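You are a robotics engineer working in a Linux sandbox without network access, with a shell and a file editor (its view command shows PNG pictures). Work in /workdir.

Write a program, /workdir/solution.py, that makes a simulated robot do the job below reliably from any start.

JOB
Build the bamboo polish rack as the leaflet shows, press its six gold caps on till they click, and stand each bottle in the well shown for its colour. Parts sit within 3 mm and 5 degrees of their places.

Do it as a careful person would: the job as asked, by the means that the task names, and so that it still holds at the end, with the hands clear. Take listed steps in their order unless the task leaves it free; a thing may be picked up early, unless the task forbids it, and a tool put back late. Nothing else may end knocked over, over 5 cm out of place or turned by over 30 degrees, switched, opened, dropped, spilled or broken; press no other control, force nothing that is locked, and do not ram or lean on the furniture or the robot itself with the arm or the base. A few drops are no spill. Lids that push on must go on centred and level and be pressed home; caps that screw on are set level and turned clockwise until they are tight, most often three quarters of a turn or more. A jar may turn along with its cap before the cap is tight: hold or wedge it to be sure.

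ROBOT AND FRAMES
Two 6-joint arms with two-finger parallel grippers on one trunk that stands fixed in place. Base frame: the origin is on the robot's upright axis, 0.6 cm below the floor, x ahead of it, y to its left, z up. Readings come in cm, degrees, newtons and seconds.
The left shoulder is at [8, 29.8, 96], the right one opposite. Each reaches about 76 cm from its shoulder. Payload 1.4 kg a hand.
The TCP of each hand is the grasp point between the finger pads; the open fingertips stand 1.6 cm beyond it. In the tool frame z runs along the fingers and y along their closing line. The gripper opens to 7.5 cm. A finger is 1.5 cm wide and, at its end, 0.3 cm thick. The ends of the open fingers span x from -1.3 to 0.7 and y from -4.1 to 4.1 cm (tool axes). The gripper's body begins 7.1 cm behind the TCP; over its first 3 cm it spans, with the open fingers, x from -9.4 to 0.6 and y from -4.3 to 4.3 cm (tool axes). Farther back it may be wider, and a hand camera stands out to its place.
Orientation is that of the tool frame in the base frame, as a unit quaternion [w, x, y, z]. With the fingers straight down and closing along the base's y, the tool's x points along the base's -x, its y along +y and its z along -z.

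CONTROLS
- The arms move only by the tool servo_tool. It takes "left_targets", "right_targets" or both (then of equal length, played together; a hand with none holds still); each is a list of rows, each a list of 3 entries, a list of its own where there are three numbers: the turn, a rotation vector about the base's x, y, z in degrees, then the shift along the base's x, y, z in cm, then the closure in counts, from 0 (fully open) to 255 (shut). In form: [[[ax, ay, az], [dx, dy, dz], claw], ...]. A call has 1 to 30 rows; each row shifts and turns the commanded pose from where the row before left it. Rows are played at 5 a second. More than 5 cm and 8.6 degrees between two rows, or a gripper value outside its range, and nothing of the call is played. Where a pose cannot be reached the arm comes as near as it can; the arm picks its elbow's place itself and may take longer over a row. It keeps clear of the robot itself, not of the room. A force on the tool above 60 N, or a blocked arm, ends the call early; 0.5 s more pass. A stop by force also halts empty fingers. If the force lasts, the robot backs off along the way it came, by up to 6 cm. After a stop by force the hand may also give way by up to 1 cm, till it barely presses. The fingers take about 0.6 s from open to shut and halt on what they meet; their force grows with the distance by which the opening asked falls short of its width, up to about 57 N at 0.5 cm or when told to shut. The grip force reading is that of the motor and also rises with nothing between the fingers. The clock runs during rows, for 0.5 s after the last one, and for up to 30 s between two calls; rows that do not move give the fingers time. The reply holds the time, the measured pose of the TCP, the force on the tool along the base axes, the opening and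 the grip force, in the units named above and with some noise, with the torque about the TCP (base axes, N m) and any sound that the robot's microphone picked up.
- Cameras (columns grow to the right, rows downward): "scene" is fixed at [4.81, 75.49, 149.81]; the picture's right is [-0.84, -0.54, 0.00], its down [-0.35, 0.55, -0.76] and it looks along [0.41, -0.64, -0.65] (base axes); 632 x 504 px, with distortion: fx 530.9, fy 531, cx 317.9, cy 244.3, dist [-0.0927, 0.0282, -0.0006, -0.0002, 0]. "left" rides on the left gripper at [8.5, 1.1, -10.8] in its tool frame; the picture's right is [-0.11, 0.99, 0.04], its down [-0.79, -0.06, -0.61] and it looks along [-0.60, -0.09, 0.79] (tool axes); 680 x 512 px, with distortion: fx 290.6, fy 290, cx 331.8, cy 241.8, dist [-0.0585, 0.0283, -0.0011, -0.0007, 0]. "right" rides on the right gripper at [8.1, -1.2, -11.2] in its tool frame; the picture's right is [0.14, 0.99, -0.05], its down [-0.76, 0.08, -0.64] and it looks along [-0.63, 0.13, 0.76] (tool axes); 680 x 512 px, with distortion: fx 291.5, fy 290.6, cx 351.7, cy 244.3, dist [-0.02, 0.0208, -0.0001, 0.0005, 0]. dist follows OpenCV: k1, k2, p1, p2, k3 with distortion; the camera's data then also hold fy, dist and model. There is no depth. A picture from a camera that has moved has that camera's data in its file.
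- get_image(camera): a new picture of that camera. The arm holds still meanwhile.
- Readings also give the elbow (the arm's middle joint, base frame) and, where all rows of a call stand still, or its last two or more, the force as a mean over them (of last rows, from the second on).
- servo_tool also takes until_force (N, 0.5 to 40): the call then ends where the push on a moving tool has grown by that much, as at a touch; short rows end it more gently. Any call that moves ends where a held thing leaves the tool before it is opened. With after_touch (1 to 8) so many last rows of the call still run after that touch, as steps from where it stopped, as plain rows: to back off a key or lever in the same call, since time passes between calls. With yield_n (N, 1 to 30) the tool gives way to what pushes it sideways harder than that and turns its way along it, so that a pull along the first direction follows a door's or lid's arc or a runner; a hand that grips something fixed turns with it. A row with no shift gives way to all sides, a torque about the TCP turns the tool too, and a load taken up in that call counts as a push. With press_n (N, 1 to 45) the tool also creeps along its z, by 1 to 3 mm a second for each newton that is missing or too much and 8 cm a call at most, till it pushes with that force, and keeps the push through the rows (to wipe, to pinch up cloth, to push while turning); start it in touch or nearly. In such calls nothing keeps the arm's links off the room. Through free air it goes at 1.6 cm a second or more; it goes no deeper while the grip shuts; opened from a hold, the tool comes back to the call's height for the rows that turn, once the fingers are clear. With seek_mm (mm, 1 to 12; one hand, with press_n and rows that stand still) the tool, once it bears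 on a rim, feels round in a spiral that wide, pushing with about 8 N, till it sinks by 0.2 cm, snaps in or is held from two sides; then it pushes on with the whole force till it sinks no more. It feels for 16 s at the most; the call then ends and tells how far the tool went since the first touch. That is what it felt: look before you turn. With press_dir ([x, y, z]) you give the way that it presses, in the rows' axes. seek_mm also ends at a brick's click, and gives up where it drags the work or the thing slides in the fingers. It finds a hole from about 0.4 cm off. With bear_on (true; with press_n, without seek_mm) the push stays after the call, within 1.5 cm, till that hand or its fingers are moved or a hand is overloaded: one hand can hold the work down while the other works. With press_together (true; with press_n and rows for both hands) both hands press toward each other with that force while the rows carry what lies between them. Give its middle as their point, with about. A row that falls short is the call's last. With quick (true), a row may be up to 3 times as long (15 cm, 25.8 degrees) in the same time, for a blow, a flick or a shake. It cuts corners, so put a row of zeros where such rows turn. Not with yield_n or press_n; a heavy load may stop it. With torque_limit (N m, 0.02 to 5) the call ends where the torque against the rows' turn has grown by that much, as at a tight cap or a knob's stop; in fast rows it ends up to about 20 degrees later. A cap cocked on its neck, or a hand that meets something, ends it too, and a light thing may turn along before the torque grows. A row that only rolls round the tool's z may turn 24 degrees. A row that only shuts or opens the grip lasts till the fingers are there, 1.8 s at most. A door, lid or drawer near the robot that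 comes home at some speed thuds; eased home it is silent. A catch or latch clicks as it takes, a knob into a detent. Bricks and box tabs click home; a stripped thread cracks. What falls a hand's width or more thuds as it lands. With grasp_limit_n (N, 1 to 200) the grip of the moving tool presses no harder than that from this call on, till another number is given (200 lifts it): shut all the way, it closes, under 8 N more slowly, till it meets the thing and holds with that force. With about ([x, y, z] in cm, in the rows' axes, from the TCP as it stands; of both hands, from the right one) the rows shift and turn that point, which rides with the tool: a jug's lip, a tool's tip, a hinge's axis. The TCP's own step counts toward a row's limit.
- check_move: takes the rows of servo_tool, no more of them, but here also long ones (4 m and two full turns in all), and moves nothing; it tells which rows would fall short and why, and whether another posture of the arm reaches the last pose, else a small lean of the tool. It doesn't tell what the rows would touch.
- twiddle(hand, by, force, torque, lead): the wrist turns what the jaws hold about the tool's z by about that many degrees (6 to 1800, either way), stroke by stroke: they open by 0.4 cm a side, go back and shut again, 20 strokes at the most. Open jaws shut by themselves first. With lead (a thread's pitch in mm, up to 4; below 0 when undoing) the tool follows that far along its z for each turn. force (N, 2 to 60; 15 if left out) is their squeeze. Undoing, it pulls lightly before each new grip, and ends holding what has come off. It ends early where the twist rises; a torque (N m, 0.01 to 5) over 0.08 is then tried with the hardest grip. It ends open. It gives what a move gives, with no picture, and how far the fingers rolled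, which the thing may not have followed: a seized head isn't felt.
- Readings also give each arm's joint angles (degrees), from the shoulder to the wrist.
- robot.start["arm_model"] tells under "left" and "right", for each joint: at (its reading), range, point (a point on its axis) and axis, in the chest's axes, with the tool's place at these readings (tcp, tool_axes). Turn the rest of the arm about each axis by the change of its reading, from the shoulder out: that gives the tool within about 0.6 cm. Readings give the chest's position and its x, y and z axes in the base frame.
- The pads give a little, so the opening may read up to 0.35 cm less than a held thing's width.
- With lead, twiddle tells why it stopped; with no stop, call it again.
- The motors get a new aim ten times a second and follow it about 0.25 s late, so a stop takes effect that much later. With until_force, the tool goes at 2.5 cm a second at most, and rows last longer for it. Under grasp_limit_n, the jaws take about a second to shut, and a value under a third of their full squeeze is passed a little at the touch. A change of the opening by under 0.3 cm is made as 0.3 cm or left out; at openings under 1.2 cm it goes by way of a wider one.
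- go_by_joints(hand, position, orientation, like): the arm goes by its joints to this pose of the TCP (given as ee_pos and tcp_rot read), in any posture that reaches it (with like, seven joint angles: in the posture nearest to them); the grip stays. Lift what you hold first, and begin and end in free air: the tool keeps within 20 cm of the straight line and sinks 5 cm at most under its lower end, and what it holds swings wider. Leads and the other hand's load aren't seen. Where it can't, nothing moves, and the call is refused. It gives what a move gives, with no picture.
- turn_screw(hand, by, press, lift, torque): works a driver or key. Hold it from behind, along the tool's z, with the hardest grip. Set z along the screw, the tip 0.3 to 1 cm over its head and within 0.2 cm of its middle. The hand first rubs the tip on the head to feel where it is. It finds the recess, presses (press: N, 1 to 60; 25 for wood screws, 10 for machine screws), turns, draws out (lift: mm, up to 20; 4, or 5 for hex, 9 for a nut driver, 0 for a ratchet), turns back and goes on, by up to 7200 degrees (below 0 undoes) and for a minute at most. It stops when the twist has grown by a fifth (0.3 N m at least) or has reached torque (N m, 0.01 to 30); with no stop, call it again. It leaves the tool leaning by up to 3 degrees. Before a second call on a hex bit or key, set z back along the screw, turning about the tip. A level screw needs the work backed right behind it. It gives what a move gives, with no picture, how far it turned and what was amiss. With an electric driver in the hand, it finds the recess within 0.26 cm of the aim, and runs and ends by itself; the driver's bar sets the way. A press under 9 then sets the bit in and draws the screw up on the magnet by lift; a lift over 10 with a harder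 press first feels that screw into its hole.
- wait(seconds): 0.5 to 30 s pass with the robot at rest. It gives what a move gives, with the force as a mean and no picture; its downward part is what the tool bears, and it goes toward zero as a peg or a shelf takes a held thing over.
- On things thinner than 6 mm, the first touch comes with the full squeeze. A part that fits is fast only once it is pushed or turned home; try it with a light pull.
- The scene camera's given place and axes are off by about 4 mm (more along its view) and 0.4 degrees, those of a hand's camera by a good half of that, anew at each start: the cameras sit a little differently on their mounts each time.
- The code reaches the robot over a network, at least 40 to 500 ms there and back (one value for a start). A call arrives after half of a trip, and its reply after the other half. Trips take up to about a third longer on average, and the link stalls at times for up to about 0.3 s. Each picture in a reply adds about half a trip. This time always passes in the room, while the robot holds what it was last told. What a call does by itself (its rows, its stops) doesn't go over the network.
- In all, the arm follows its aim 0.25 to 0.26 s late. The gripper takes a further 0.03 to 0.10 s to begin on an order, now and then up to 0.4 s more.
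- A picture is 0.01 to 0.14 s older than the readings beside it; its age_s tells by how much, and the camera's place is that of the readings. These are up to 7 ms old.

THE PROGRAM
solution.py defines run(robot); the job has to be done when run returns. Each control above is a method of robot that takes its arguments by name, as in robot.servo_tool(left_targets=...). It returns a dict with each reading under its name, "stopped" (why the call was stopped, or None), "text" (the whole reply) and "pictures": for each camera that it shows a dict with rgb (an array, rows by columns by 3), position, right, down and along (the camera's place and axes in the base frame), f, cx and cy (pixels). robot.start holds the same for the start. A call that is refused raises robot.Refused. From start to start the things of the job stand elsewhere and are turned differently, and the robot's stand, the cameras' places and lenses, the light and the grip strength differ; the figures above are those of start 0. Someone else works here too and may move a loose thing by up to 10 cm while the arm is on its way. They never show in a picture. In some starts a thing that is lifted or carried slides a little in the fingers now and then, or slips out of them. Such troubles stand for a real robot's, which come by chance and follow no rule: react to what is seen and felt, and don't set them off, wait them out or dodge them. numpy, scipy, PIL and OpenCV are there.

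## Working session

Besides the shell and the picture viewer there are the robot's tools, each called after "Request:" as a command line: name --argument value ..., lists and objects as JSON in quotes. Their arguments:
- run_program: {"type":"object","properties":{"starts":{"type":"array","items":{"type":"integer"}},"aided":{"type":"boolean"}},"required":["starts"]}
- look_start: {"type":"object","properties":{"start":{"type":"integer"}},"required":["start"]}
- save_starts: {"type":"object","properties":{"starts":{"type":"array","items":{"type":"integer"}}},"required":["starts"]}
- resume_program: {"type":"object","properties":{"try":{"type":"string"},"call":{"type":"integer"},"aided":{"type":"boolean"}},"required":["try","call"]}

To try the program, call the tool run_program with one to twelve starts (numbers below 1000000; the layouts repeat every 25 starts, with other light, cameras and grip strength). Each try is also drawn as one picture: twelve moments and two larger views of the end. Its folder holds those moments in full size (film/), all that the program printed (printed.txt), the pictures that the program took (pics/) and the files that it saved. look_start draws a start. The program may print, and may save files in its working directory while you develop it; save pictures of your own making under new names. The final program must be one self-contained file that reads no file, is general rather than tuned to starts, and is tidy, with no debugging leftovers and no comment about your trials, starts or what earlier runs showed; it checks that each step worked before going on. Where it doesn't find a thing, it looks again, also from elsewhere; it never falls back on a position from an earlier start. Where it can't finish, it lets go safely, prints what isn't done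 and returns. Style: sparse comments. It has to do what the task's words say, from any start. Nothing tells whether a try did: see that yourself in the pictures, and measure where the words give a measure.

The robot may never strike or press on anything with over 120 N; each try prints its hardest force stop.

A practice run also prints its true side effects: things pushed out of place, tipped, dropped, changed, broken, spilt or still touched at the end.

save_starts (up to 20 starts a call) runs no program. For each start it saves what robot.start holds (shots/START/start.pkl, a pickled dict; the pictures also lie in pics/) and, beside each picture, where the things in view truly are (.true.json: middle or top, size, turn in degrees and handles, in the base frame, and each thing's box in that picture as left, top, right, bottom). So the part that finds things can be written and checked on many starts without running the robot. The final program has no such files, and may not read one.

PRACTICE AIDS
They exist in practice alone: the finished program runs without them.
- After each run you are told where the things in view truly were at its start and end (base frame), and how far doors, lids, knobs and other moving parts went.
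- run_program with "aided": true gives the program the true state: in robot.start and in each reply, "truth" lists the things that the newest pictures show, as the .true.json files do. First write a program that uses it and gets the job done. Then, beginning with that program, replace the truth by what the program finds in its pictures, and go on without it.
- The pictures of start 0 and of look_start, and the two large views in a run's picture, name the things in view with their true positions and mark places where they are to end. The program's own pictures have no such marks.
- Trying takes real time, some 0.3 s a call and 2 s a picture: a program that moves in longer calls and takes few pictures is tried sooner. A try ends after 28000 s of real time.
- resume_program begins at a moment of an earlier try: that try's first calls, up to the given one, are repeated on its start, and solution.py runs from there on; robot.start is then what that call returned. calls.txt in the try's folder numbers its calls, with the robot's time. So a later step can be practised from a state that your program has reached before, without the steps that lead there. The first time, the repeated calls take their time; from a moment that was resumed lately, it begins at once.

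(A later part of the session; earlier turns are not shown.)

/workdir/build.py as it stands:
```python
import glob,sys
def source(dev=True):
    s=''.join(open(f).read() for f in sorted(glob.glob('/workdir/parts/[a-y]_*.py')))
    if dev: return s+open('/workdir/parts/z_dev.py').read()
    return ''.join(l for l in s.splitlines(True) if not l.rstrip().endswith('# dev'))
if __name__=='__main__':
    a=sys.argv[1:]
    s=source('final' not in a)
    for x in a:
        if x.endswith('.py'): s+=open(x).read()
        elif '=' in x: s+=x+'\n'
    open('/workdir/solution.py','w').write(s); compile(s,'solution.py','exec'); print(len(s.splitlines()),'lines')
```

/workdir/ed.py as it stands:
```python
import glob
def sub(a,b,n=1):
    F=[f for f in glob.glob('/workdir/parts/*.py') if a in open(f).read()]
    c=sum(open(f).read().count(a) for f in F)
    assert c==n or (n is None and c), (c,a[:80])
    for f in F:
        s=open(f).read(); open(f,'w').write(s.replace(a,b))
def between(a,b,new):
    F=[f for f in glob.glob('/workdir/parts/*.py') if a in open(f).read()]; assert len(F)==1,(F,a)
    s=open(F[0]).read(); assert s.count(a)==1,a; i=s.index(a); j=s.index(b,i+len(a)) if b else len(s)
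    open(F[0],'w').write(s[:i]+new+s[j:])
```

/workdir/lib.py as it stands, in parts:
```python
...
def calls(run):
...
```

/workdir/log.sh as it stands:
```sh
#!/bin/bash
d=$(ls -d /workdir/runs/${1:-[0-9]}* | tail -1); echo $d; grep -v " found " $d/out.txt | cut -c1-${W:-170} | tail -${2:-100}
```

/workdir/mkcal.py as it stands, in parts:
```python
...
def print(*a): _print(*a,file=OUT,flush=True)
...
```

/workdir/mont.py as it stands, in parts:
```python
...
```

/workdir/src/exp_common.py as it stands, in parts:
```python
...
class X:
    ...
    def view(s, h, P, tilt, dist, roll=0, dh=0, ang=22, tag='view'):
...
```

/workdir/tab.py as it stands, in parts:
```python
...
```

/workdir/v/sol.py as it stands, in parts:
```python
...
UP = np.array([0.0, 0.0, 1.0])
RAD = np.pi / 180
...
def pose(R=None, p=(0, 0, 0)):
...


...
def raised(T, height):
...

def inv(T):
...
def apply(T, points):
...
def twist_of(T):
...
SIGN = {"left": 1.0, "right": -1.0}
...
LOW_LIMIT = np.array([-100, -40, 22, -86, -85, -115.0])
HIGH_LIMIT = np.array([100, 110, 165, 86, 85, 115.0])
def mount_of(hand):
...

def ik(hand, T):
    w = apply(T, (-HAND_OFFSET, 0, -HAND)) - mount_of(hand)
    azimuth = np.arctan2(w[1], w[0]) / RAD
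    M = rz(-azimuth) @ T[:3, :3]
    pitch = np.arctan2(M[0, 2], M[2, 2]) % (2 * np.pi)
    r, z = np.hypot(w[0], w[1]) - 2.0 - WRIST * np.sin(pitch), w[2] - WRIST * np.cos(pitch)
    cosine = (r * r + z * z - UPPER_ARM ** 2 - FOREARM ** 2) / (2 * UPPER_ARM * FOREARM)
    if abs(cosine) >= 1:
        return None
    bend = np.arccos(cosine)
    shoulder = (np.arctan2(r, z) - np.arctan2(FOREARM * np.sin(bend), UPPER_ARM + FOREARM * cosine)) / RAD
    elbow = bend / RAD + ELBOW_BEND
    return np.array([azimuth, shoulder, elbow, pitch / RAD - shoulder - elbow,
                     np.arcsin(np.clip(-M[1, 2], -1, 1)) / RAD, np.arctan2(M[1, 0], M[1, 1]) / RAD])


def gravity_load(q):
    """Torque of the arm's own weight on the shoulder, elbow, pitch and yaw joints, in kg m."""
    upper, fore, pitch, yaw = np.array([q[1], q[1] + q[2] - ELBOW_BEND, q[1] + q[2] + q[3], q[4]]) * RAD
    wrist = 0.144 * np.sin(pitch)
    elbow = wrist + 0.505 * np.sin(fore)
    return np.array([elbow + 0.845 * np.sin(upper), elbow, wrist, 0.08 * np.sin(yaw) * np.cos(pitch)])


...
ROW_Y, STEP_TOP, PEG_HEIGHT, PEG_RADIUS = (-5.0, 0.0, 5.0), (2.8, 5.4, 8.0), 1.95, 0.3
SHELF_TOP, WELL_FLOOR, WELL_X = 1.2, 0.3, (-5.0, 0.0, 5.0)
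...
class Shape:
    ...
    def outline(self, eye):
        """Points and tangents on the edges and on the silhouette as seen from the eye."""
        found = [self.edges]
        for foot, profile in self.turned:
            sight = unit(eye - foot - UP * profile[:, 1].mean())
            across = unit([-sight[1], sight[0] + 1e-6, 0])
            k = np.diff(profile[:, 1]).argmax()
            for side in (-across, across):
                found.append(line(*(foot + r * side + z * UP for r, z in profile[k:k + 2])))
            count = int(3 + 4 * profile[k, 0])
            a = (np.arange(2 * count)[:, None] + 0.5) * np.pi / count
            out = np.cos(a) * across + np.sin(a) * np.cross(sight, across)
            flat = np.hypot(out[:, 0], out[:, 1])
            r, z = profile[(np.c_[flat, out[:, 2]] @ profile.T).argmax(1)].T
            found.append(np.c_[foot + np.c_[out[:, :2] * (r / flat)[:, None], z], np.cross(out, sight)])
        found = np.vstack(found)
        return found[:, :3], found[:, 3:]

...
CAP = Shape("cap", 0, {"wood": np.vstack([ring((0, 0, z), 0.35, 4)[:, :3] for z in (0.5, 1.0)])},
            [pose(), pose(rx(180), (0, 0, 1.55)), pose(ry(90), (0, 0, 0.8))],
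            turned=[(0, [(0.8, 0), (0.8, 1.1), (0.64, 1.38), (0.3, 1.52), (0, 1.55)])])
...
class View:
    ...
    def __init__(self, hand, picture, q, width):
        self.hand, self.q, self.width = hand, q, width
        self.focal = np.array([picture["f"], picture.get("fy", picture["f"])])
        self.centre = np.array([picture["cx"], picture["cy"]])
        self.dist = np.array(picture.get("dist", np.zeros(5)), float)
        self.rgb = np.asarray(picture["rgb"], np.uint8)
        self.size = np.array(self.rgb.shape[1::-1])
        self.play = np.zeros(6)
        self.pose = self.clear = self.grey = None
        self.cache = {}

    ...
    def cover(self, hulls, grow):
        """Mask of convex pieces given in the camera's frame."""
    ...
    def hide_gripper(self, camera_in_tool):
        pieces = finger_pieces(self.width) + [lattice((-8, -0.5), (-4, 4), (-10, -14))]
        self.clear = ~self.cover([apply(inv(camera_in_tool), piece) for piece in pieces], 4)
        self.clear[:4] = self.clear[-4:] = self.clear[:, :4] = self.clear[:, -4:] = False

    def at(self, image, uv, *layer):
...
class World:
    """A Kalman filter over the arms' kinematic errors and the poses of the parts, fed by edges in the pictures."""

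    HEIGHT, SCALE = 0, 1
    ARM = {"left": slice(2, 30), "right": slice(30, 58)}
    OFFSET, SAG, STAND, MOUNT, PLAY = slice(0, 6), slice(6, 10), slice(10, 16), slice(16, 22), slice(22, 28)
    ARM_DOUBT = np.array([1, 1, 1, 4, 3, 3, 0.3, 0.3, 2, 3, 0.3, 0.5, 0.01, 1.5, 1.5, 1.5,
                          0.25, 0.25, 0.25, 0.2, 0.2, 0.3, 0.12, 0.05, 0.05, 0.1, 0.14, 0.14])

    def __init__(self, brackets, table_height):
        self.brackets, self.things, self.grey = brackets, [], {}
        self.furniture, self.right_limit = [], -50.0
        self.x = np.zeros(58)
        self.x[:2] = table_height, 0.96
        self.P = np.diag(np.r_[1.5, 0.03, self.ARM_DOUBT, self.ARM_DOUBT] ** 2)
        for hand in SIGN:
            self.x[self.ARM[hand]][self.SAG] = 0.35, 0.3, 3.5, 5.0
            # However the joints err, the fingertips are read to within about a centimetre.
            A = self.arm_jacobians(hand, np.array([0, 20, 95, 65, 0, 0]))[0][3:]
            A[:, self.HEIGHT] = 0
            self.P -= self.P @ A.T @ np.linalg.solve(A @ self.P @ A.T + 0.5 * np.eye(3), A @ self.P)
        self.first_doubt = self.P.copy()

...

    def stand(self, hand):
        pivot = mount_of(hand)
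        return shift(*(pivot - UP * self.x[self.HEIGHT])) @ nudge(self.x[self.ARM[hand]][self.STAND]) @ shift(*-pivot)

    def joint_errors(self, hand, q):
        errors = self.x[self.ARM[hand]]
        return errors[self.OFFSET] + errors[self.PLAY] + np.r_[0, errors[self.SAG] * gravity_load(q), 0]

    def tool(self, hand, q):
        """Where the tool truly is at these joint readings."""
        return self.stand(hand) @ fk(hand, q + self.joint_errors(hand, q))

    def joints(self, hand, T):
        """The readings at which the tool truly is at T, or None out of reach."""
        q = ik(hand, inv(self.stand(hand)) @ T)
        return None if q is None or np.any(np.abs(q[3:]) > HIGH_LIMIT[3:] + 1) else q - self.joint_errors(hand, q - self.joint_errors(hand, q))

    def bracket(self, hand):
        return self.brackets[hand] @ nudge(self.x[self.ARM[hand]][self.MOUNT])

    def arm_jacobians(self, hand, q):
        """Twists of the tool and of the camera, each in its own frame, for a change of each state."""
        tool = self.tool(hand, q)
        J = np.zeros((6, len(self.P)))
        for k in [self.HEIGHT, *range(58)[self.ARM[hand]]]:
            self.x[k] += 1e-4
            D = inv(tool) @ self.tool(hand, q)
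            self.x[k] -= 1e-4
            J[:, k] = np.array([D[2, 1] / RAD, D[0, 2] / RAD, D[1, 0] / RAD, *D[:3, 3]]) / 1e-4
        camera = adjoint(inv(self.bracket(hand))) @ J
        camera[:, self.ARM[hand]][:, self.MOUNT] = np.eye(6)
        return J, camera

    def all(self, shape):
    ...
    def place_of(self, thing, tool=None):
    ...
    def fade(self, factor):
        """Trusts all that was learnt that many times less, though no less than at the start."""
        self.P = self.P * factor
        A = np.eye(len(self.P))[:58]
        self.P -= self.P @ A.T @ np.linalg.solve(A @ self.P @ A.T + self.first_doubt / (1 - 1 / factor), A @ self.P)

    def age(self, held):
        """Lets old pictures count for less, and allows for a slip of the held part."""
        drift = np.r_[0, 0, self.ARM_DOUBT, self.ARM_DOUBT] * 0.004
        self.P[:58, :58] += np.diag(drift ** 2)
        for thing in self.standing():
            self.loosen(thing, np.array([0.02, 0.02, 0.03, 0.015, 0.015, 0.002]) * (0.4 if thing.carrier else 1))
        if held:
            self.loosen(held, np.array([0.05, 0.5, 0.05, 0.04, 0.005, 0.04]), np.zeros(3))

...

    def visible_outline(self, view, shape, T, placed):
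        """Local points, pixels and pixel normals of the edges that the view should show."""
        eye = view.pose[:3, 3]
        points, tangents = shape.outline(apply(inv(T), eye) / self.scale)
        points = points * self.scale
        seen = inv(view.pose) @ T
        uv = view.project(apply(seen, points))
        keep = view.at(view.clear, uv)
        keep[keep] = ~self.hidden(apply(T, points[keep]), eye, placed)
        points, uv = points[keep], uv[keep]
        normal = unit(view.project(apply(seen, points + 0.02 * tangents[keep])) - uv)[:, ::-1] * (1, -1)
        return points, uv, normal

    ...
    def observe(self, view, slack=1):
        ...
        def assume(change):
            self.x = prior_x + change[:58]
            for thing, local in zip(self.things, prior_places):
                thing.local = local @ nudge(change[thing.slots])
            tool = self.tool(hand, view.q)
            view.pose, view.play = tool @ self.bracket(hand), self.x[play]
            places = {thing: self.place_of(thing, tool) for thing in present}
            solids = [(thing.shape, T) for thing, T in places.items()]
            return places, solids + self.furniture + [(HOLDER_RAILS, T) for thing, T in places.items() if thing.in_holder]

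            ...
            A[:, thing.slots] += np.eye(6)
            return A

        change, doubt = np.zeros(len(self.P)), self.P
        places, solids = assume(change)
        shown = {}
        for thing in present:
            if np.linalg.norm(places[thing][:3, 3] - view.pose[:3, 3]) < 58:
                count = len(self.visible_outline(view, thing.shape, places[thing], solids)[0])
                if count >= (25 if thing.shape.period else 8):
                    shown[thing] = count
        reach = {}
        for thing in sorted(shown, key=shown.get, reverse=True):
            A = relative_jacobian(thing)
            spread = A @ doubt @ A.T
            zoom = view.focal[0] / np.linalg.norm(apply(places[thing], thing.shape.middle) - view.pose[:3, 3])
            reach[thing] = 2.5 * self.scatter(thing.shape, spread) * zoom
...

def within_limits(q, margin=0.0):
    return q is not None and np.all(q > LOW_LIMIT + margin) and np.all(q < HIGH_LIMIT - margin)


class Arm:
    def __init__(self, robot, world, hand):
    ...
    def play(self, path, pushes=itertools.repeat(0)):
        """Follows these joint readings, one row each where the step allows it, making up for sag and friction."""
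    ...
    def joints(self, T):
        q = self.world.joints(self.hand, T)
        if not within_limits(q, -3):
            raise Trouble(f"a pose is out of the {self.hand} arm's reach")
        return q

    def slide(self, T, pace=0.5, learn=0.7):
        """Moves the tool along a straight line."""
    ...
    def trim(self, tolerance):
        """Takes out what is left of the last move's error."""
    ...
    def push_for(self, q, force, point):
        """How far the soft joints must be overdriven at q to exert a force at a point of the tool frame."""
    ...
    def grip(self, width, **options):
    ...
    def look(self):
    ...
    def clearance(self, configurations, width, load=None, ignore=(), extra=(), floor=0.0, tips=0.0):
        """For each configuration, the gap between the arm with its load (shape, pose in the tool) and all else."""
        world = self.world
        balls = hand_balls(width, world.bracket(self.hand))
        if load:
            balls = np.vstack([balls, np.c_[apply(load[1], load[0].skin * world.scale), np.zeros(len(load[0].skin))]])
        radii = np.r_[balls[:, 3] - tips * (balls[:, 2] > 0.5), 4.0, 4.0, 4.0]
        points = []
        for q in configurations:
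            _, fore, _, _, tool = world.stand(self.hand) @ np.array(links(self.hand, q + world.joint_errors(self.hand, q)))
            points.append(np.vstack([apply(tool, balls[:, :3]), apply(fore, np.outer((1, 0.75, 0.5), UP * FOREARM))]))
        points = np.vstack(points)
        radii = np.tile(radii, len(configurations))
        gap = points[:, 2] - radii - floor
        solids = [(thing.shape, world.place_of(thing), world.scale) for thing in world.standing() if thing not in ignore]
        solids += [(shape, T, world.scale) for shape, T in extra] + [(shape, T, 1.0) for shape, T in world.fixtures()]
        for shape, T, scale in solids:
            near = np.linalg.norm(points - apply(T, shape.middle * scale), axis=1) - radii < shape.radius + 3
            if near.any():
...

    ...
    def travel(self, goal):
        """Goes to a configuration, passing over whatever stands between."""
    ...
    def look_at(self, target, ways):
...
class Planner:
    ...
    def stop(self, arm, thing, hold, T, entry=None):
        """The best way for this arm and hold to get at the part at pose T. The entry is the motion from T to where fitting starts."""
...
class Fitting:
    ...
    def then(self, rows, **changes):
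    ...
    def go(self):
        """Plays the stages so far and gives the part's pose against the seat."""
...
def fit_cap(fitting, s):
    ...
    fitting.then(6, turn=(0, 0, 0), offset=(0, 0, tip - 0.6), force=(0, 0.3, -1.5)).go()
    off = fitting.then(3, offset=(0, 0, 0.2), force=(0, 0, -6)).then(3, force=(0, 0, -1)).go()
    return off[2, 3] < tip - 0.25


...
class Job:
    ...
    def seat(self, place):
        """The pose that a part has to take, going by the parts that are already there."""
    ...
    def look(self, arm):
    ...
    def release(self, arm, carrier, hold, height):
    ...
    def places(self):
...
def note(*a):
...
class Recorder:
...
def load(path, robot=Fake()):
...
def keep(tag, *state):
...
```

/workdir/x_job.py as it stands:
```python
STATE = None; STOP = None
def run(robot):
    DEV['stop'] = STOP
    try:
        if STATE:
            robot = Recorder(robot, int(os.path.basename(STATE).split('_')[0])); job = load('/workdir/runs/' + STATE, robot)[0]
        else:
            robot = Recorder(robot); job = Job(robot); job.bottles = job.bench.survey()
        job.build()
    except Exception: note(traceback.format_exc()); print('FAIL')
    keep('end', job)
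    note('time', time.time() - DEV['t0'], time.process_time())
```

View /workdir/v/m.png

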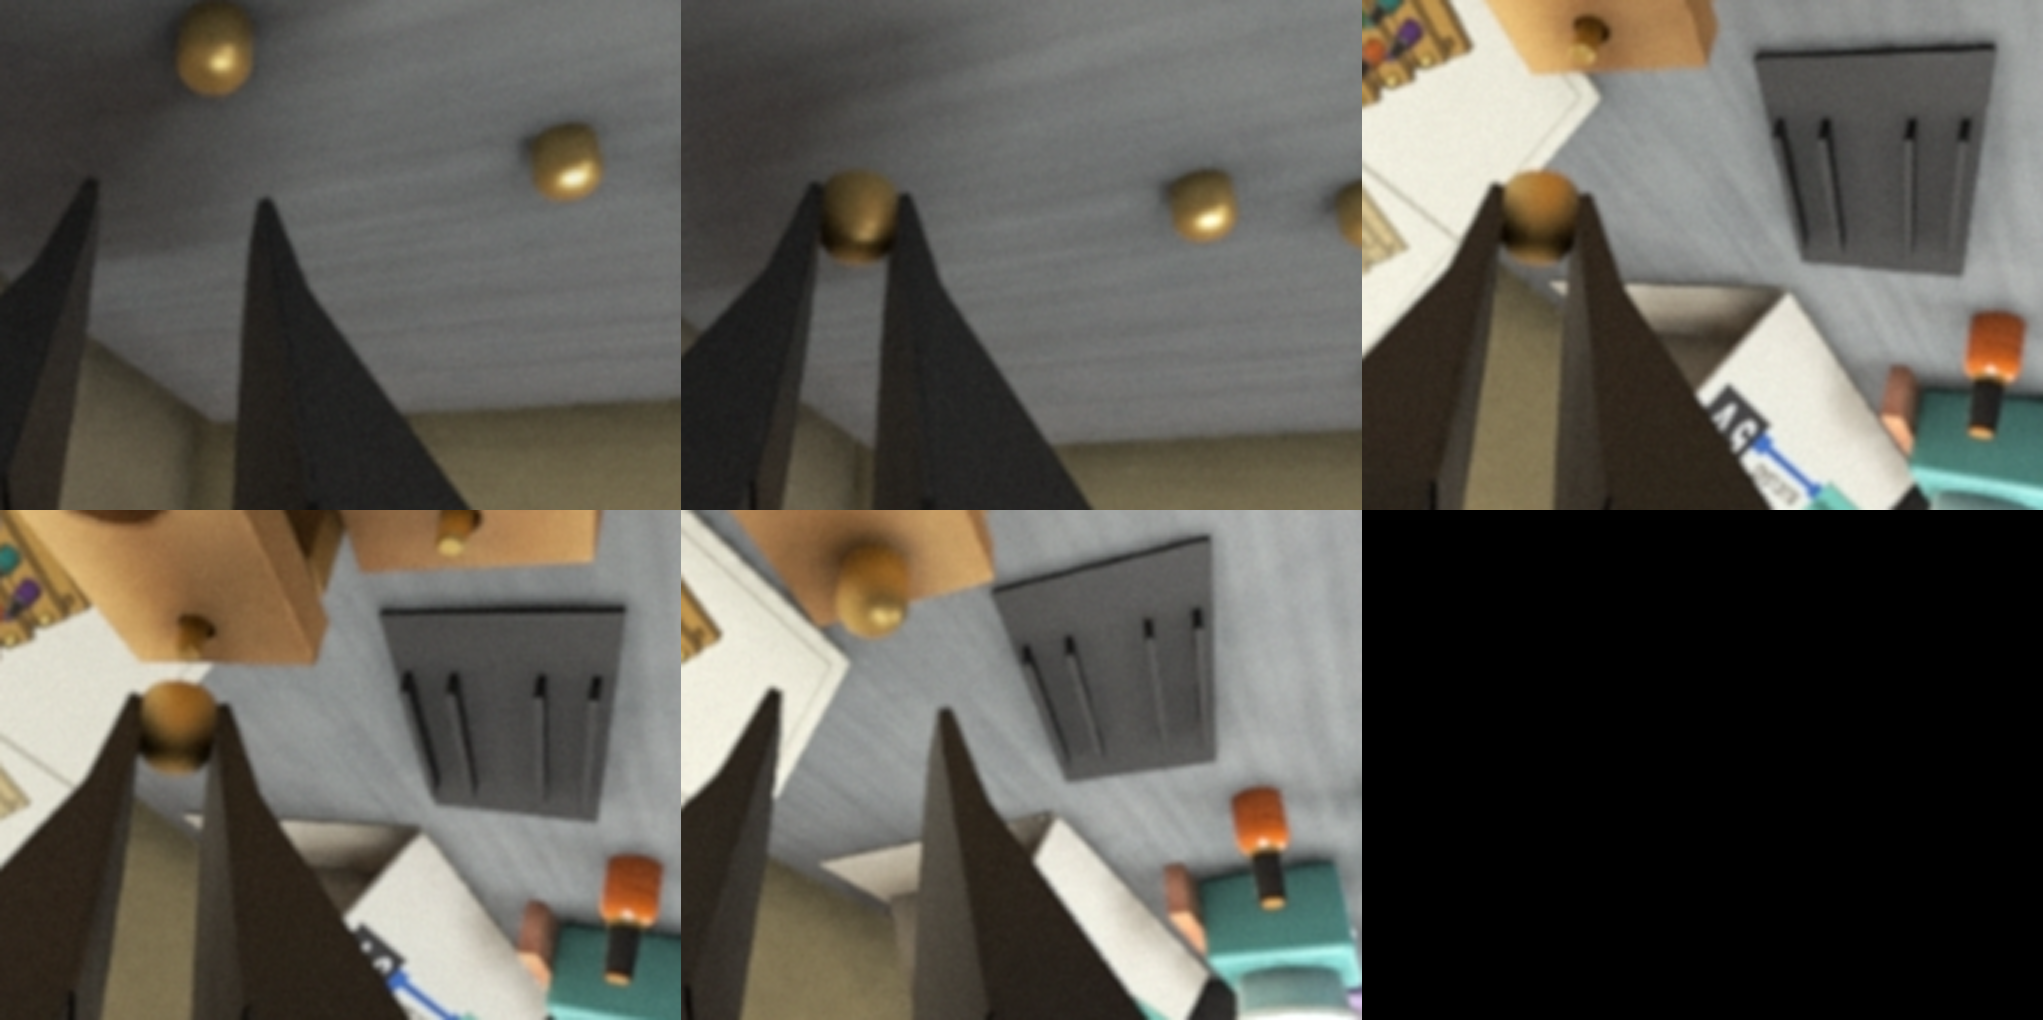

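```bash
cd /workdir && cp -r parts v/parts_bak1 && python3 - <<'E'
from ed import *
sub('''def ik(hand, T):''','''def jacobian(hand, q):
    """The twist about the arm's mount that a degree of each joint gives the tool."""
    upper, fore, wrist, palm, _ = np.array(links(hand, q))[:, :3]
    axes = np.array([UP, upper[:, 1], fore[:, 1], wrist[:, 1], wrist[:, 0], palm[:, 2]])
    points = np.array([mount_of(hand), upper[:, 3], fore[:, 3], wrist[:, 3], palm[:, 3], palm[:, 3]]) - mount_of(hand)
    return np.hstack([axes, np.cross(points, axes) * RAD]).T


def ik(hand, T):''')
between('''    HEIGHT, SCALE = 0, 1''','''        for hand in SIGN:
            self.x[self.ARM[hand]][self.SAG]''','''    HEIGHT, SCALE, STAND_LIMIT, FIXED = 0, 1, 2, 59
    ARM = {"left": slice(3, 31), "right": slice(31, 59)}
    OFFSET, SAG, STAND, MOUNT, PLAY = slice(0, 6), slice(6, 10), slice(10, 16), slice(16, 22), slice(22, 28)
    ARM_DOUBT = np.array([0.7, 1, 1, 4, 3, 3, 0.3, 0.5, 2, 3, 0.3, 0.6, 0.5, 1.5, 1.5, 1.0,
                          0.25, 0.25, 0.25, 0.2, 0.2, 0.3, 0.12, 0.05, 0.05, 0.1, 0.14, 0.14])

    def __init__(self, brackets, table_height):
        self.brackets, self.things, self.grey = brackets, [], {}
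        self.furniture, self.right_limit = [], -50.0
        self.x = np.zeros(self.FIXED)
        self.x[:3] = table_height, 0.96, 8.9
        self.P = np.diag(np.r_[1.5, 0.03, 0.3, self.ARM_DOUBT, self.ARM_DOUBT] ** 2)
''')
sub("0.35, 0.3, 3.5, 5.0","0.4, 0.6, 3.8, 6.0")
between('''    def stand(self, hand):''','''    def bracket(self, hand):''','''    def joint_errors(self, hand, q):
        """Offsets, sag, and a misplaced stand, which the joints follow only up to a limit."""
        errors = self.x[self.ARM[hand]]
        stand = np.linalg.solve(jacobian(hand, q), errors[self.STAND])
        stand /= max(1, np.abs(stand).max() / self.x[self.STAND_LIMIT])
        return errors[self.OFFSET] + errors[self.PLAY] + stand + (0, *errors[self.SAG] * gravity_load(q), 0)

    def links(self, hand, q):
        return raised(np.array(links(hand, q + self.joint_errors(hand, q))), -self.x[self.HEIGHT])

    def tool(self, hand, q):
        """Where the tool truly is at these joint readings."""
        return self.links(hand, q)[-1]

    def joints(self, hand, T, rounds=2):
        """The readings at which the tool truly is at T, or None out of reach."""
        q = true = ik(hand, raised(T, self.x[self.HEIGHT]))
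        if not within_limits(true, -1):
            return None
        for _ in range(rounds):
            q = true - self.joint_errors(hand, np.maximum(q, LOW_LIMIT - 4))
        return q

''')
sub("self.P))[:58]","self.P))[:self.FIXED]")
sub("np.r_[0, 0, self.ARM_DOUBT, self.ARM_DOUBT] * 0.004","np.r_[0, 0, 0, self.ARM_DOUBT, self.ARM_DOUBT] * 0.004")
sub("self.P[:58, :58]","self.P[:self.FIXED, :self.FIXED]")
sub("range(58)[","range(self.FIXED)[",2)
sub("change[:58]","change[:self.FIXED]")
sub("world.stand(self.hand) @ np.array(links(self.hand, q + world.joint_errors(self.hand, q)))","world.links(self.hand, q)")
sub('''def within_limits(q, margin=0.0):
    return q is not None and np.all(q > LOW_LIMIT + margin) and np.all(q < HIGH_LIMIT - margin)


''','')
sub('''def gravity_load(q):''','''def within_limits(q, margin=0.0):
    return q is not None and np.minimum(q - LOW_LIMIT, HIGH_LIMIT - q).min() > margin


def gravity_load(q):''')
sub('''        q = self.world.joints(self.hand, T)
        if not within''','''        q = self.world.joints(self.hand, T, rounds=6)
        if not within''')
E
grep -n "58" parts/*.py; cat t14.py; ls runs/01[2-7]*/state | head -50
```

```text
parts/d_world.py:310:            if np.linalg.norm(places[thing][:3, 3] - view.pose[:3, 3]) < 58:
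from lib import *
for s in sys.argv[1:]:
    b,V=load(sorted(glob.glob(f'runs/{s}/state/*_sweep.pkl'))[0]); b.learn_table_colour(V); w=b.world
    L=[]; sol.note=lambda *a:L.append(a)
    b.find_base(V); print(s,b.find_kit(V),[(n,np.array([a[-1] for a in L if a[0]=='found' and a[1]==n])) for n in('side','bottle','cap')])
    B=np.array([t['centre'][:2] for t in truth(int(s.split('start')[1])%25) if 'bottle' in t['name']])
    print(np.array([np.linalg.norm(B-t.local[:2,3],axis=1).min() for t in w.all(BOTTLE)]))
    C=spots_in(TABLE_AREA,.4); [w.locate(v) for v in V]

runs/012_start1/state:
034_sweep.pkl
068_sweep.pkl
102_sweep.pkl

runs/012_start18/state:
034_sweep.pkl
045_survey.pkl

runs/012_start5/state:
034_sweep.pkl
068_sweep.pkl
102_sweep.pkl

runs/013_start0/state:
034_sweep.pkl
051_survey.pkl

runs/013_start1/state:
034_sweep.pkl
057_survey.pkl

runs/013_start18/state:
034_sweep.pkl
051_survey.pkl

runs/013_start5/state:
034_sweep.pkl
045_survey.pkl

runs/015_start10/state:
034_sweep.pkl
068_sweep.pkl
093_step.pkl
099_end.pkl

runs/016_start10/state:
034_sweep.pkl
068_end.pkl
068_sweep.pkl

runs/017_start10/state:
039_sweep.pkl
064_step.pkl
078_fit.pkl
083_step.pkl
098_fit.pkl
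103_step.pkl
106_end.pkl
```

```bash
cd /workdir && python3 - <<'E'
from ed import *
sub("count = int(3 + 4 * profile[k, 0])","count = int(3 + 4 * profile[k, 0]) if len(self.turned) > 1 else 11")
sub('''        self.clear = ~self.cover([apply(inv(camera_in_tool), piece) for piece in pieces], 4)
        self.clear[:4] = self.clear[-4:] = self.clear[:, :4] = self.clear[:, -4:] = False
''','''        uncovered = ~self.cover([apply(inv(camera_in_tool), piece) for piece in pieces], 0)
        margin = cv2.distanceTransform(np.pad(uncovered[1:-1, 1:-1], 1).astype(np.uint8), cv2.DIST_C, 3)
        self.clear, self.barely_clear = margin > 4, margin > 1
''')
sub("self.pose = self.clear = self.grey = None","self.pose = self.clear = self.barely_clear = self.grey = None")
sub("def visible_outline(self, view, shape, T, placed):","def visible_outline(self, view, shape, T, placed, held=False):")
sub("keep = view.at(view.clear, uv)\n        keep[keep]","keep = view.at(view.barely_clear if held and shape is CAP else view.clear, uv)\n        keep[keep]")
sub("self.visible_outline(view, thing.shape, places[thing], solids)","self.visible_outline(view, thing.shape, places[thing], solids, thing.carrier == hand)",2)
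sub('''    off = fitting.then(3, offset=(0, 0, 0.2), force=(0, 0, -6)).then(3, force=(0, 0, -1)).go()
    return off[2, 3] < tip - 0.25
''','''    clicks = fitting.arm.clicks
    off = fitting.then(3, offset=(0, 0, 0.2), force=(0, 0, -3)).go()
    if off[2, 3] > tip - 0.25:
        return False
    for force in range(8, 50, 5):
        fitting.then(2, force=(0, 0, -force)).go()
        if fitting.arm.clicks > clicks:
            break
    fitting.then(2 + force // 6, offset=(0, 0, 0), force=(0, 0, -1)).go()
    return True
''')
E
python3 build.py x_job.py
```

```text
1857 lines
```

Request:
run_program --starts '[10]' --aided true

```text
start 10: the program ran to its end; ended at 365 s after 218 calls; force stops 0; side effects: rack cap is still touched; picture: runs/021_start10/film.png
truly, at the start (base frame, cm): rack base middle [39.8, -3.5, 75.0], turned -100.0 degrees; stepped side middle [44.3, 24.0, 79.4], turned 169.0 degrees; stepped side middle [49.1, 23.1, 79.4], turned 169.0 degrees; bamboo shelf middle [24.2, -31.9, 74.8], turned -90.0 degrees; gel polish bottle middle [29.6, 34.2, 77.5], turned -10.0 degrees; gel polish bottle middle [21.5, 30.4, 77.5], turned 23.0 degrees; gel polish bottle middle [29.3, 39.3, 77.5], turned -132.0 degrees; bamboo shelf middle [31.3, -31.5, 74.8], turned -86.0 degrees; gel polish bottle middle [43.3, 38.1, 77.5], turned -38.0 degrees; gel polish bottle middle [36.5, 39.9, 77.5], turned -50.0 degrees; gel polish bottle middle [24.9, 11.6, 77.5], turned 15.0 degrees; bamboo shelf middle [39.1, -32.5, 74.8], turned -78.0 degrees; gel polish bottle middle [21.3, 19.5, 77.5], turned 19.0 degrees; gel polish bottle middle [24.0, 24.6, 77.5], turned 85.0 degrees; gel polish bottle middle [32.2, 15.4, 77.5], turned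 -63.0 degrees; locking cap middle [51.5, -21.4, 74.9], turned 32.0 degrees
truly, at the end (base frame, cm): rack base middle [39.9, -3.5, 75.0], turned -100.0 degrees; stepped side middle [38.4, -12.3, 79.6], turned -100.0 degrees; stepped side middle [41.4, 5.1, 79.6], turned -100.0 degrees; bamboo shelf middle [35.3, -2.7, 78.1], turned 80.0 degrees; gel polish bottle middle [29.6, 34.2, 77.5], turned -10.0 degrees; gel polish bottle middle [21.5, 30.4, 77.5], turned 23.0 degrees; gel polish bottle middle [29.3, 39.3, 77.5], turned -132.0 degrees; bamboo shelf middle [39.9, -3.6, 80.6], turned 80.0 degrees; gel polish bottle middle [43.3, 38.1, 77.5], turned -38.0 degrees; gel polish bottle middle [36.5, 39.9, 77.5], turned -50.0 degrees; gel polish bottle middle [24.9, 11.6, 77.5], turned 15.0 degrees; bamboo shelf middle [44.6, -4.5, 83.0], turned 80.0 degrees; gel polish bottle middle [21.3, 19.5, 77.5], turned 19.0 degrees; gel polish bottle middle [24.0, 24.6, 77.5], turned 85.0 degrees; gel polish bottle middle [32.2, 15.4, 77.5], turned -63.0 degrees; locking cap middle [51.5, -21.4, 74.9], turned 32.0 degrees
FAIL
```

```bash
cd /workdir; W=130 ./log.sh 021 400 | grep -v -e trim -e resnap | sed 's/np.float64//g'
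```

```text
/workdir/runs/021_start10
[39] base [((1.88), array([40.42, -7.17,  0.  ])), ((1.87), array([41.78, -2.42,  0.  ]))]
[86]   fit cap18:0.38
[88]   fit cap18:0.38
[103]   fit bottle13:0.35
[103] CARRY side (1,) left tilt 30 [ 0.   -0.95  3.22] 1.0 0.34 True
[107]   grip 1.07 1.14 56.4
[110]   fit side4:0.86
[112]   fit side4:0.72
[114]   fit side4:0.65 cap18:0.38
[118]   at [-6.   -0.03  0.1 ] [ 0.02 -0.57  0.12] F [3.1, -6.0, -0.1] asked (-6, 0, 0) (0, -0.5, 0.2) (0, 0, -0.5) [0.  7.1 0. ]
[119]   at [ 0.37 -0.35  0.16] [0.12 0.02 0.22] F [3.6, -6.0, 0.0] asked (0, 0, 0) (0, 0, 0) (0, 0, -1) (0, 0, 0)
[122]   seated [-0.05 -1.02 -0.54  0.03 -0.08  0.12] 0.9
[122] CARRY side (-1,) left tilt 10 [0.   2.18 3.5 ] 0.53 0.15 True
[127]   grip 1.06 1.14 56.2
[129]   fit side5:0.96
[131]   fit side5:0.91
[133]   fit side5:0.86
[137]   at [-6.35  0.1   0.04] [-0.11 -0.43  0.25] F [7.5, -5.7, -1.5] asked (-6, 0, 0) (0, -0.5, 0.2) (0, 0, -0.5) [0.  7.1 0. ]
[138]   at [0.27 0.15 0.05] [0.04 0.09 0.18] F [-3.1, 1.8, -0.1] asked (0, 0, 0) (0, 0, 0) (0, 0, -1) (0, 0, 0)
[141]   fit cap18:0.38
[141]   seated [ 0.59 -0.03  0.22 -0.02  0.    0.1 ] 0.81
[141] CARRY shelf (0,) right tilt 0 [0.   0.   0.85] 1.39 0.07 True
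[144]   fit cap18:0.38
[146]   grip 4.35 4.45 55.7
[148]   fit shelf3:0.94 cap18:0.38
[151]   fit shelf3:0.92
[153]   fit shelf3:0.93
[155]   at [ 0.18 -0.03 -0.03] [0.08 0.19 0.77] F [-2.8, -3.0, -0.3] asked (0, 0, 0) (0, 0, (1.044881757675585)) (0, 0.3
[156]   at [ 0.02 -0.05 -0.03] [ 0.12  0.11 -0.14] F [-1.0, -1.7, 0.3] asked (0, 0, 0) (0, 0, 0) (0, 0, -1) [0. 0. 0.]
[159]   seated [ 0.06  0.39  0.16  0.06  0.01 -0.07] 0.88
[159] CARRY shelf (1,) right tilt 0 [0.   0.   0.85] 0.33 0.09 True
[161]   fit cap18:0.38
[163]   grip 4.35 4.45 56.1
[165]   fit shelf2:0.98
[168]   fit shelf2:0.90
[170]   fit shelf2:0.87
[172]   at [-0.04 -0.08 -0.15] [0.1  0.16 0.77] F [-3.1, -2.6, -0.2] asked (0, 0, 0) (0, 0, (1.0449505933464762)) (0, 0.
[173]   at [-0.19 -0.1  -0.15] [ 0.03  0.07 -0.06] F [-2.6, -1.1, -0.4] asked (0, 0, 0) (0, 0, 0) (0, 0, -1) [0. 0. 0.]
[176]   seated [-0.09  0.54  0.09 -0.01  0.05 -0.08] 0.88
[176] CARRY shelf (2,) right tilt 0 [0.   0.   0.85] 0.21 0.1 True
[183]   grip 4.36 4.45 56.0
[185]   fit shelf1:0.95
[187]   fit shelf1:0.80
[189]   fit shelf1:0.78
[191]   at [ 0.15 -0.14 -0.06] [0.15 0.1  0.7 ] F [-4.5, -2.5, 0.2] asked (0, 0, 0) (0, 0, (1.0450245621416079)) (0, 0.3
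[192]   at [-0.08 -0.08 -0.07] [ 0.09  0.04 -0.08] F [-3.4, -2.6, -0.2] asked (0, 0, 0) (0, 0, 0) (0, 0, -1) [0. 0. 0.]
[195]   seated [-0.07  0.21  0.06  0.04  0.12 -0.  ] 0.87
[195] CARRY cap (2, -1) right tilt 24 [0.   0.   0.99] 0.04 0.24 True
[200]   grip 1.41 1.51 55.9
[202]   fit cap16:1.00
[204]   fit cap16:0.83
[206]   fit cap16:0.92
[208]   at [ 0.08 -0.25 -0.43] [0.03 0.24 0.03] F [2.3, 2.3, 0.5] asked (0, 0, 0) (0, 0, (0.10973146107055975)) (0, 0.3,
[209]   at [-0.19 -0.47 -0.35] [ 0.11  0.11 -0.01] F [-0.6, -0.7, 1.2] asked (0, 0, 0) (0, 0, 0.2) (0, 0, -3) [0. 0. 0.]
[210]   at [-0.45 -0.5  -0.32] [ 0.15  0.1  -0.18] F [-2.4, -2.4, 5.5] asked (0, 0, 0) (0, 0, 0.2) (0, 0, -8) [0. 0. 0.]
[211]   at [-0.56 -0.55 -0.56] [ 0.06  0.04 -0.36] F [3.2, 2.9, 11.2] asked (0, 0, 0) (0, 0, 0.2) (0, 0, -13) [0. 0. 0.]
[212]   at [-0.88 -0.88 -0.21] [ 0.08 -0.25 -0.58] F [-0.2, -1.0, 15.7] asked (0, 0, 0) (0, 0, 0.2) (0, 0, -18) [0. 0. 0.]
[213]   at [-1.27 -0.94 -0.43] [ 0.21 -0.27 -0.84] F [1.2, 0.3, 19.8] asked (0, 0, 0) (0, 0, 0.2) (0, 0, -23) [0. 0. 0.]
[214]   at [-1.43 -1.11 -0.2 ] [ 0.33 -0.43 -1.08] F [1.3, 1.3, 24.3] asked (0, 0, 0) (0, 0, 0.2) (0, 0, -28) [0. 0. 0.]
[215]   at [-1.93 -2.02 -0.29] [ 0.54 -0.56 -1.74] F [2.1, 1.8, 26.6] asked (0, 0, 0) (0, 0, 0.2) (0, 0, -33) [0. 0. 0.]
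[216]   at [-2.25 -3.23 -0.37] [ 1.05 -0.68 -1.99] F [0.7, -0.1, 31.8] asked (0, 0, 0) (0, 0, 0.2) (0, 0, -38) [0. 0. 0.]
[217]   at [-2.44 -3.52 -0.36] [ 1.12 -0.87 -2.17] F [-1.1, -2.4, 34.5] asked (0, 0, 0) (0, 0, 0.2) (0, 0, -43) [0. 0. 0.]
[218] TEXT ['stops so far: 1', 'stopped in row 2 (right hand): the arm was blocked (hand on something outside); the commanded pose
[218] Traceback (most recent call last):
  File "solution.py", line 1854, in run
    job.build()
    ~~~~~~~~~^^
  File "solution.py", line 1770, in build
    self.install(thing, place)
    ~~~~~~~~~~~~^^^^^^^^^^^^^^
  File "solution.py", line 1747, in install
    self.insert(thing, place, put)
    ~~~~~~~~~~~^^^^^^^^^^^^^^^^^^^
  File "solution.py", line 1727, in insert
    fitted = fit(fitting, s)
  File "solution.py", line 1609, in fit_cap
    fitting.then(2, force=(0, 0, -force)).go()
    ~~~~~~~~~~~~~~~~~~~~~~~~~~~~~~~~~~~~~~~~^^
  File "solution.py", line 1555, in go
    self.arm.play(path, pushes)
    ~~~~~~~~~~~~~^^^^^^^^^^^^^^
  File "solution.py", line 1052, in play
    raise Trouble(f"the {self.hand} arm was stopped: {self.reply['stopped']}")
<run_path>.Trouble: the right arm was stopped: stopped in row 2 (right hand): the arm was blocked (hand on something outside); the

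[218] time 337.37 24.59
```

```bash
cd /workdir && grep -e TEXT -e found runs/021_start10/out.txt | cut -c1-600; python3 - <<'E'
from lib import *
C=calls('runs/021_start10')
for n,name,kw,r in C[204:]:
    print(n,[(t['centre'],t['tilt'],t['foot_top_z']) for t in r['truth'] if t['centre'][2]>82 and t['name'] in('locking cap','bamboo shelf')],r.get('right_grip_width'))
print(C[-2][3]['text'])
print([ (t['name'],t['centre']) for t in C[-2][3]['truth']])
E
```

```text
[39] found shelf [ 39.06 -32.67  -0.04] 101 1.35
[39] found shelf [ 31.21 -31.61  -0.01] 94 1.34
[39] found shelf [ 24.06 -31.92   0.06] 90 1.32
[39] found side [44.48 24.07  0.51] 169 1.3
[39] found side [49.31 23.12  0.55] 169 1.29
[39] found bottle [43.65 38.08 -0.02] -1 1.36
[39] found bottle [25.03 11.61 -0.01] -2 1.3
[39] found bottle [36.77 39.96  0.08] 0 1.29
[39] found bottle [21.43 19.54  0.07] 0 1.29
[39] found bottle [29.82 34.18 -0.02] 2 1.25
[39] found bottle [24.14 24.58  0.06] 2 1.24
[39] found bottle [21.72 30.43  0.02] -1 1.21
[39] found bottle [32.37 15.37  0.03] 1 1.15
[39] found cap [ 51.59 -21.62  -0.06] 0 1.17
[39] found cap [ 47.52 -24.32  -0.02] 2 1.16
[39] found cap [ 46.93 -47.5   -0.2 ] -1 1.14
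[39] found cap [ 67.69 -34.44  -0.09] -1 1.12
[39] found cap [ 53.2  -40.79   0.03] -1 1.1
[39] found cap [ 54.78 -36.93  -0.14] -2 1.03
[78] found bottle [29.52 39.28  0.01] -2 1.2
[218] TEXT ['stops so far: 1', 'stopped in row 2 (right hand): the arm was blocked (hand on something outside); the commanded pose is now the measured one']
204 [([44.7, -4.4, 83.0], 0, [82.4, 83.6])] None
205 [([44.7, -4.4, 83.0], 0, [82.4, 83.6])] 1.4
206 [([44.7, -4.4, 83.0], 0, [82.4, 83.6])] None
207 [([44.7, -4.4, 83.0], 0, [82.4, 83.6])] 1.4
208 [([44.6, -4.5, 83.0], 0, [82.5, 83.6])] 1.4
209 [([44.6, -4.6, 83.0], 0, [82.5, 83.6])] 1.4
210 [([44.6, -4.6, 83.0], 0, [82.5, 83.6])] 1.4
211 [([44.6, -4.5, 83.0], 0, [82.4, 83.6])] 1.4
212 [([44.6, -4.5, 83.0], 0, [82.4, 83.6])] 1.4
213 [([44.6, -4.5, 83.0], 0, [82.4, 83.6])] 1.4
214 [([44.6, -4.5, 83.0], 0, [82.4, 83.6])] 1.4
215 [([44.6, -4.7, 83.0], 0, [82.4, 83.6])] 1.4
216 [([44.5, -5.2, 83.1], 0, [82.5, 83.7])] 1.4
217 [([44.5, -5.3, 83.1], 0, [82.5, 83.7])] 1.4
218 [([44.7, -4.3, 83.1], 1, [82.5, 83.7])] 1.4
clock: 363.7
left_ee_pos: [23.26, 30.26, 97.43]
left_tcp_rot: [0.003, -0.002, 1.0, 0.001]
left_force: [-0.3, -0.4, 0.3]
left_ft_torque: [0.0, 0.03, -0.02]
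left_grip_width: 2.66
left_grasp_force: 0.0
left_joint angles: [-0.7, -12.6, 0.0, 116.9, 75.2, 90.1, -0.5]
left_elbow: [2.32, 29.99, 121.82]
right_ee_pos: [44.27, 5.1, 84.62]
right_tcp_rot: [0.203, -0.408, 0.883, 0.108]
right_force: [-1.1, -2.4, 34.5]
right_ft_torque: [-0.02, 0.02, -0.06]
right_grip_width: 1.4
right_grasp_force: 56.1
right_joint angles: [41.5, 45.5, 0.0, 72.9, 35.3, 84.9, -6.9]
right_elbow: [21.6, -16.21, 114.51]
right joints allow a turn about the tool's z of: [130.0, -110.0]
chest position: [-0.04, 0.0, 95.99]
chest axes: [[1.0, 0.0, 0.0005], [0.0, 1.0, 0.0], [-0.0005, 0.0, 1.0]]
[('rack base', [39.9, -3.5, 75.0]), ('stepped side', [38.3, -12.8, 79.6]), ('stepped side', [41.4, 4.7, 79.6]), ('bamboo shelf', [35.2, -3.1, 78.2]), ('gel polish bottle', [29.6, 34.2, 77.5]), ('gel polish bottle', [21.5, 30.4, 77.5]), ('gel polish bottle', [29.3, 39.3, 77.5]), ('bamboo shelf', [39.8, -4.2, 80.6]), ('gel polish bottle', [43.3, 38.1, 77.5]), ('gel polish bottle', [36.5, 39.9, 77.5]), ('gel polish bottle', [24.9, 11.6, 77.5]), ('bamboo shelf', [44.5, -5.3, 83.1]), ('gel polish bottle', [21.3, 19.5, 77.5]), ('gel polish bottle', [24.0, 24.6, 77.5]), ('gel polish bottle', [32.2, 15.4, 77.5]), ('locking cap', [51.5, -21.4, 74.9])]
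```

View /workdir/runs/021_start10/film.png

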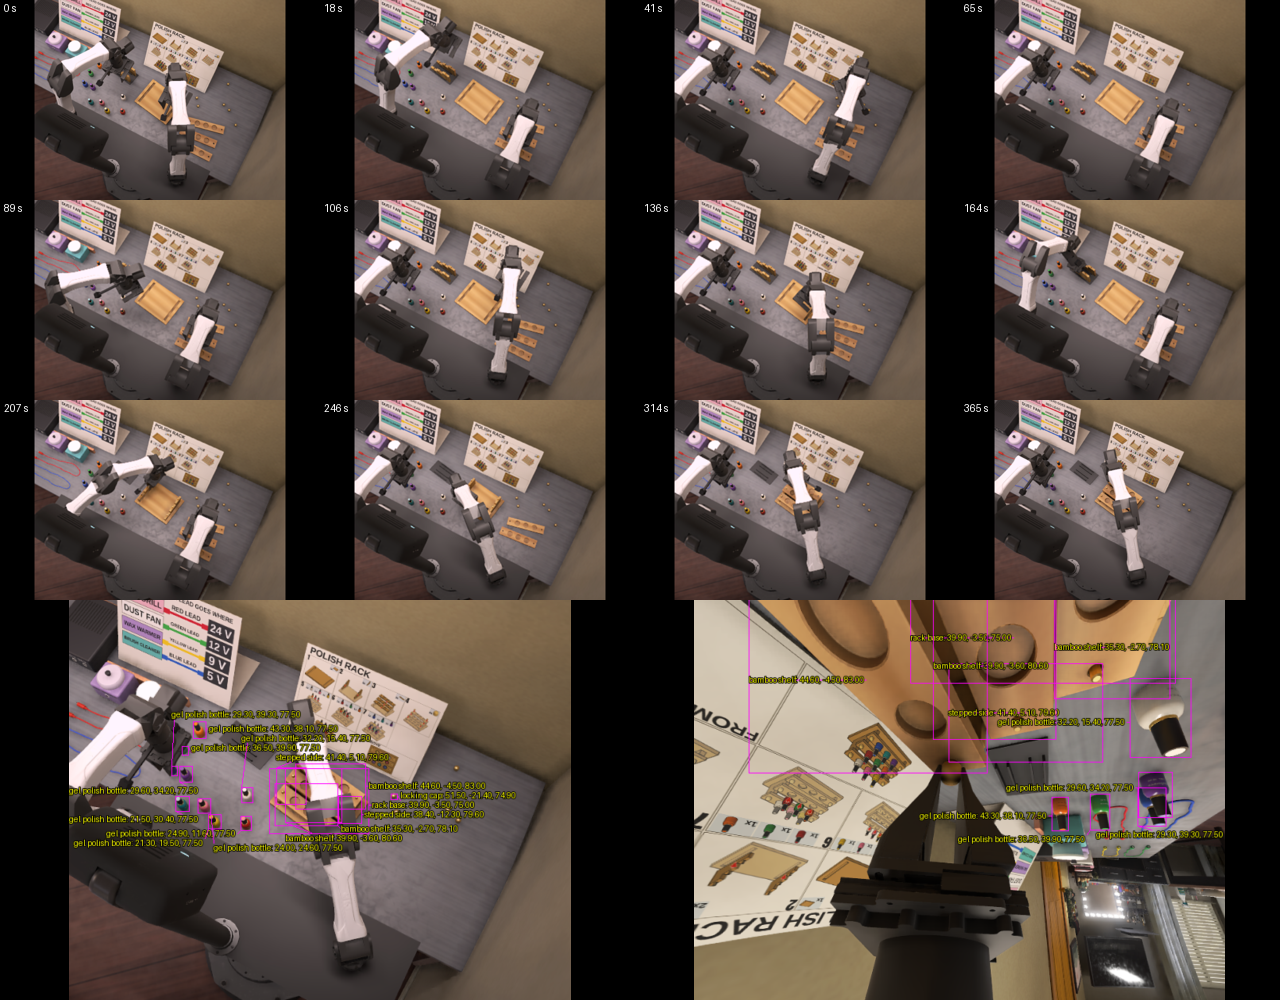

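```bash
cd /workdir && ls runs/021_start10/state | tail -4; cat > x_cal.py <<'E'
def run(robot):
    robot = Recorder(robot, 207); job, place, stop, fitting = load('/workdir/runs/021_start10/state/207_fit.pkl', robot); w = job.world; s = w.scale; arm = stop.arm; cap = arm.held
    tip = (PEG_HEIGHT - SHELF_TOP) * s
    fitting.then(3, offset=(0, -0.15, tip)).then(2, force=(0, 0, -1.5))
    fitting.then(4, offset=(0, 0.1, tip - 0.2), force=(0, 1.5, -1.5))
    fitting.then(6, turn=(0, 0, 0), offset=(0, 0, tip - 0.6), force=(0, 0.3, -1.5)).go()
    job.release(arm, job.bench.base, stop.hold, stop.height); arm.look()
    note(twist_of(inv(job.seat(place)) @ w.place_of(cap)))
    R = arm.tool()[:3, :3]
    arm.look_at(w.place_of(cap)[:3, 3], [(18, 50), (18, 70)])
    note(twist_of(inv(job.seat(place)) @ w.place_of(cap)))
    arm.grip(0)
    point = np.array([0.05, 0, 1.6])
    top = apply(w.place_of(cap), (0, 0, 1.55 * s)); T = pose(R, top - R @ point)
    arm.travel(arm.joints(raised(T, 1))); arm.trim(0.1); arm.look()
    keep('press', job, place, cap)
    q = arm.joints(T); arm.slide(T)
    for F in (1, 3, 6, 10, 15, 20, 25, 30, 35, 40):
        arm.play([q] * 2, [arm.push_for(q, np.array([0, 0, -F]), point)] * 2)
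        note(F, arm.reply['right_force'], apply(arm.tool(), point) - top, [(t['centre'], t['tilt']) for t in arm.reply['truth'] if t['centre'][2] > 82 and t['name'] in ('locking cap', 'bamboo shelf')], [k for k in arm.reply if not k.startswith(('left', 'right'))] if F == 1 else '')
        if arm.clicks: break
    arm.play([q] * 6, [arm.push_for(q, np.array([0, 0, -f]), point) for f in np.linspace(F, 0, 6)])
    arm.slide(raised(T, 3)); arm.grip(4); arm.look()
    arm.look_at(w.place_of(cap)[:3, 3], [(18, 50), (18, 70)])
    note(twist_of(inv(job.seat(place)) @ w.place_of(cap)))
E
python3 build.py x_cal.py
```

```text
190_fit.pkl
195_step.pkl
207_fit.pkl
218_end.pkl
1870 lines
```

Request:
resume_program --try "021_start10" --call 207 --aided true

```text
start 10: the program ran to its end; ended at 394 s after 34 calls; force stops 0; side effects: none; picture: runs/022_start10/film.png
truly, at the start (base frame, cm): rack base middle [39.8, -3.5, 75.0], turned -100.0 degrees; stepped side middle [44.3, 24.0, 79.4], turned 169.0 degrees; stepped side middle [49.1, 23.1, 79.4], turned 169.0 degrees; bamboo shelf middle [24.2, -31.9, 74.8], turned -90.0 degrees; gel polish bottle middle [29.6, 34.2, 77.5], turned -10.0 degrees; gel polish bottle middle [21.5, 30.4, 77.5], turned 23.0 degrees; gel polish bottle middle [29.3, 39.3, 77.5], turned -132.0 degrees; bamboo shelf middle [31.3, -31.5, 74.8], turned -86.0 degrees; gel polish bottle middle [43.3, 38.1, 77.5], turned -38.0 degrees; gel polish bottle middle [36.5, 39.9, 77.5], turned -50.0 degrees; gel polish bottle middle [24.9, 11.6, 77.5], turned 15.0 degrees; bamboo shelf middle [39.1, -32.5, 74.8], turned -78.0 degrees; gel polish bottle middle [21.3, 19.5, 77.5], turned 19.0 degrees; gel polish bottle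 middle [24.0, 24.6, 77.5], turned 85.0 degrees; gel polish bottle middle [32.2, 15.4, 77.5], turned -63.0 degrees; locking cap middle [51.5, -21.4, 74.9], turned 32.0 degrees
truly, at the end (base frame, cm): rack base middle [39.9, -3.5, 75.0], turned -100.0 degrees; stepped side middle [38.4, -12.3, 79.6], turned -100.0 degrees; stepped side middle [41.5, 5.2, 79.6], turned -100.0 degrees; bamboo shelf middle [35.3, -2.8, 78.1], turned 80.0 degrees; gel polish bottle middle [29.6, 34.2, 77.5], turned -10.0 degrees; gel polish bottle middle [21.5, 30.4, 77.5], turned 23.0 degrees; gel polish bottle middle [29.3, 39.3, 77.5], turned -132.0 degrees; bamboo shelf middle [40.0, -3.6, 80.6], turned 80.0 degrees; gel polish bottle middle [43.3, 38.1, 77.5], turned -38.0 degrees; gel polish bottle middle [36.5, 39.9, 77.5], turned -50.0 degrees; gel polish bottle middle [24.9, 11.6, 77.5], turned 15.0 degrees; bamboo shelf middle [44.6, -4.4, 83.0], turned 80.0 degrees; gel polish bottle middle [21.3, 19.5, 77.5], turned 19.0 degrees; gel polish bottle middle [24.0, 24.6, 77.5], turned 85.0 degrees; gel polish bottle middle [32.2, 15.4, 77.5], turned -63.0 degrees; locking cap middle [51.5, -21.4, 74.9], turned 32.0 degrees
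```

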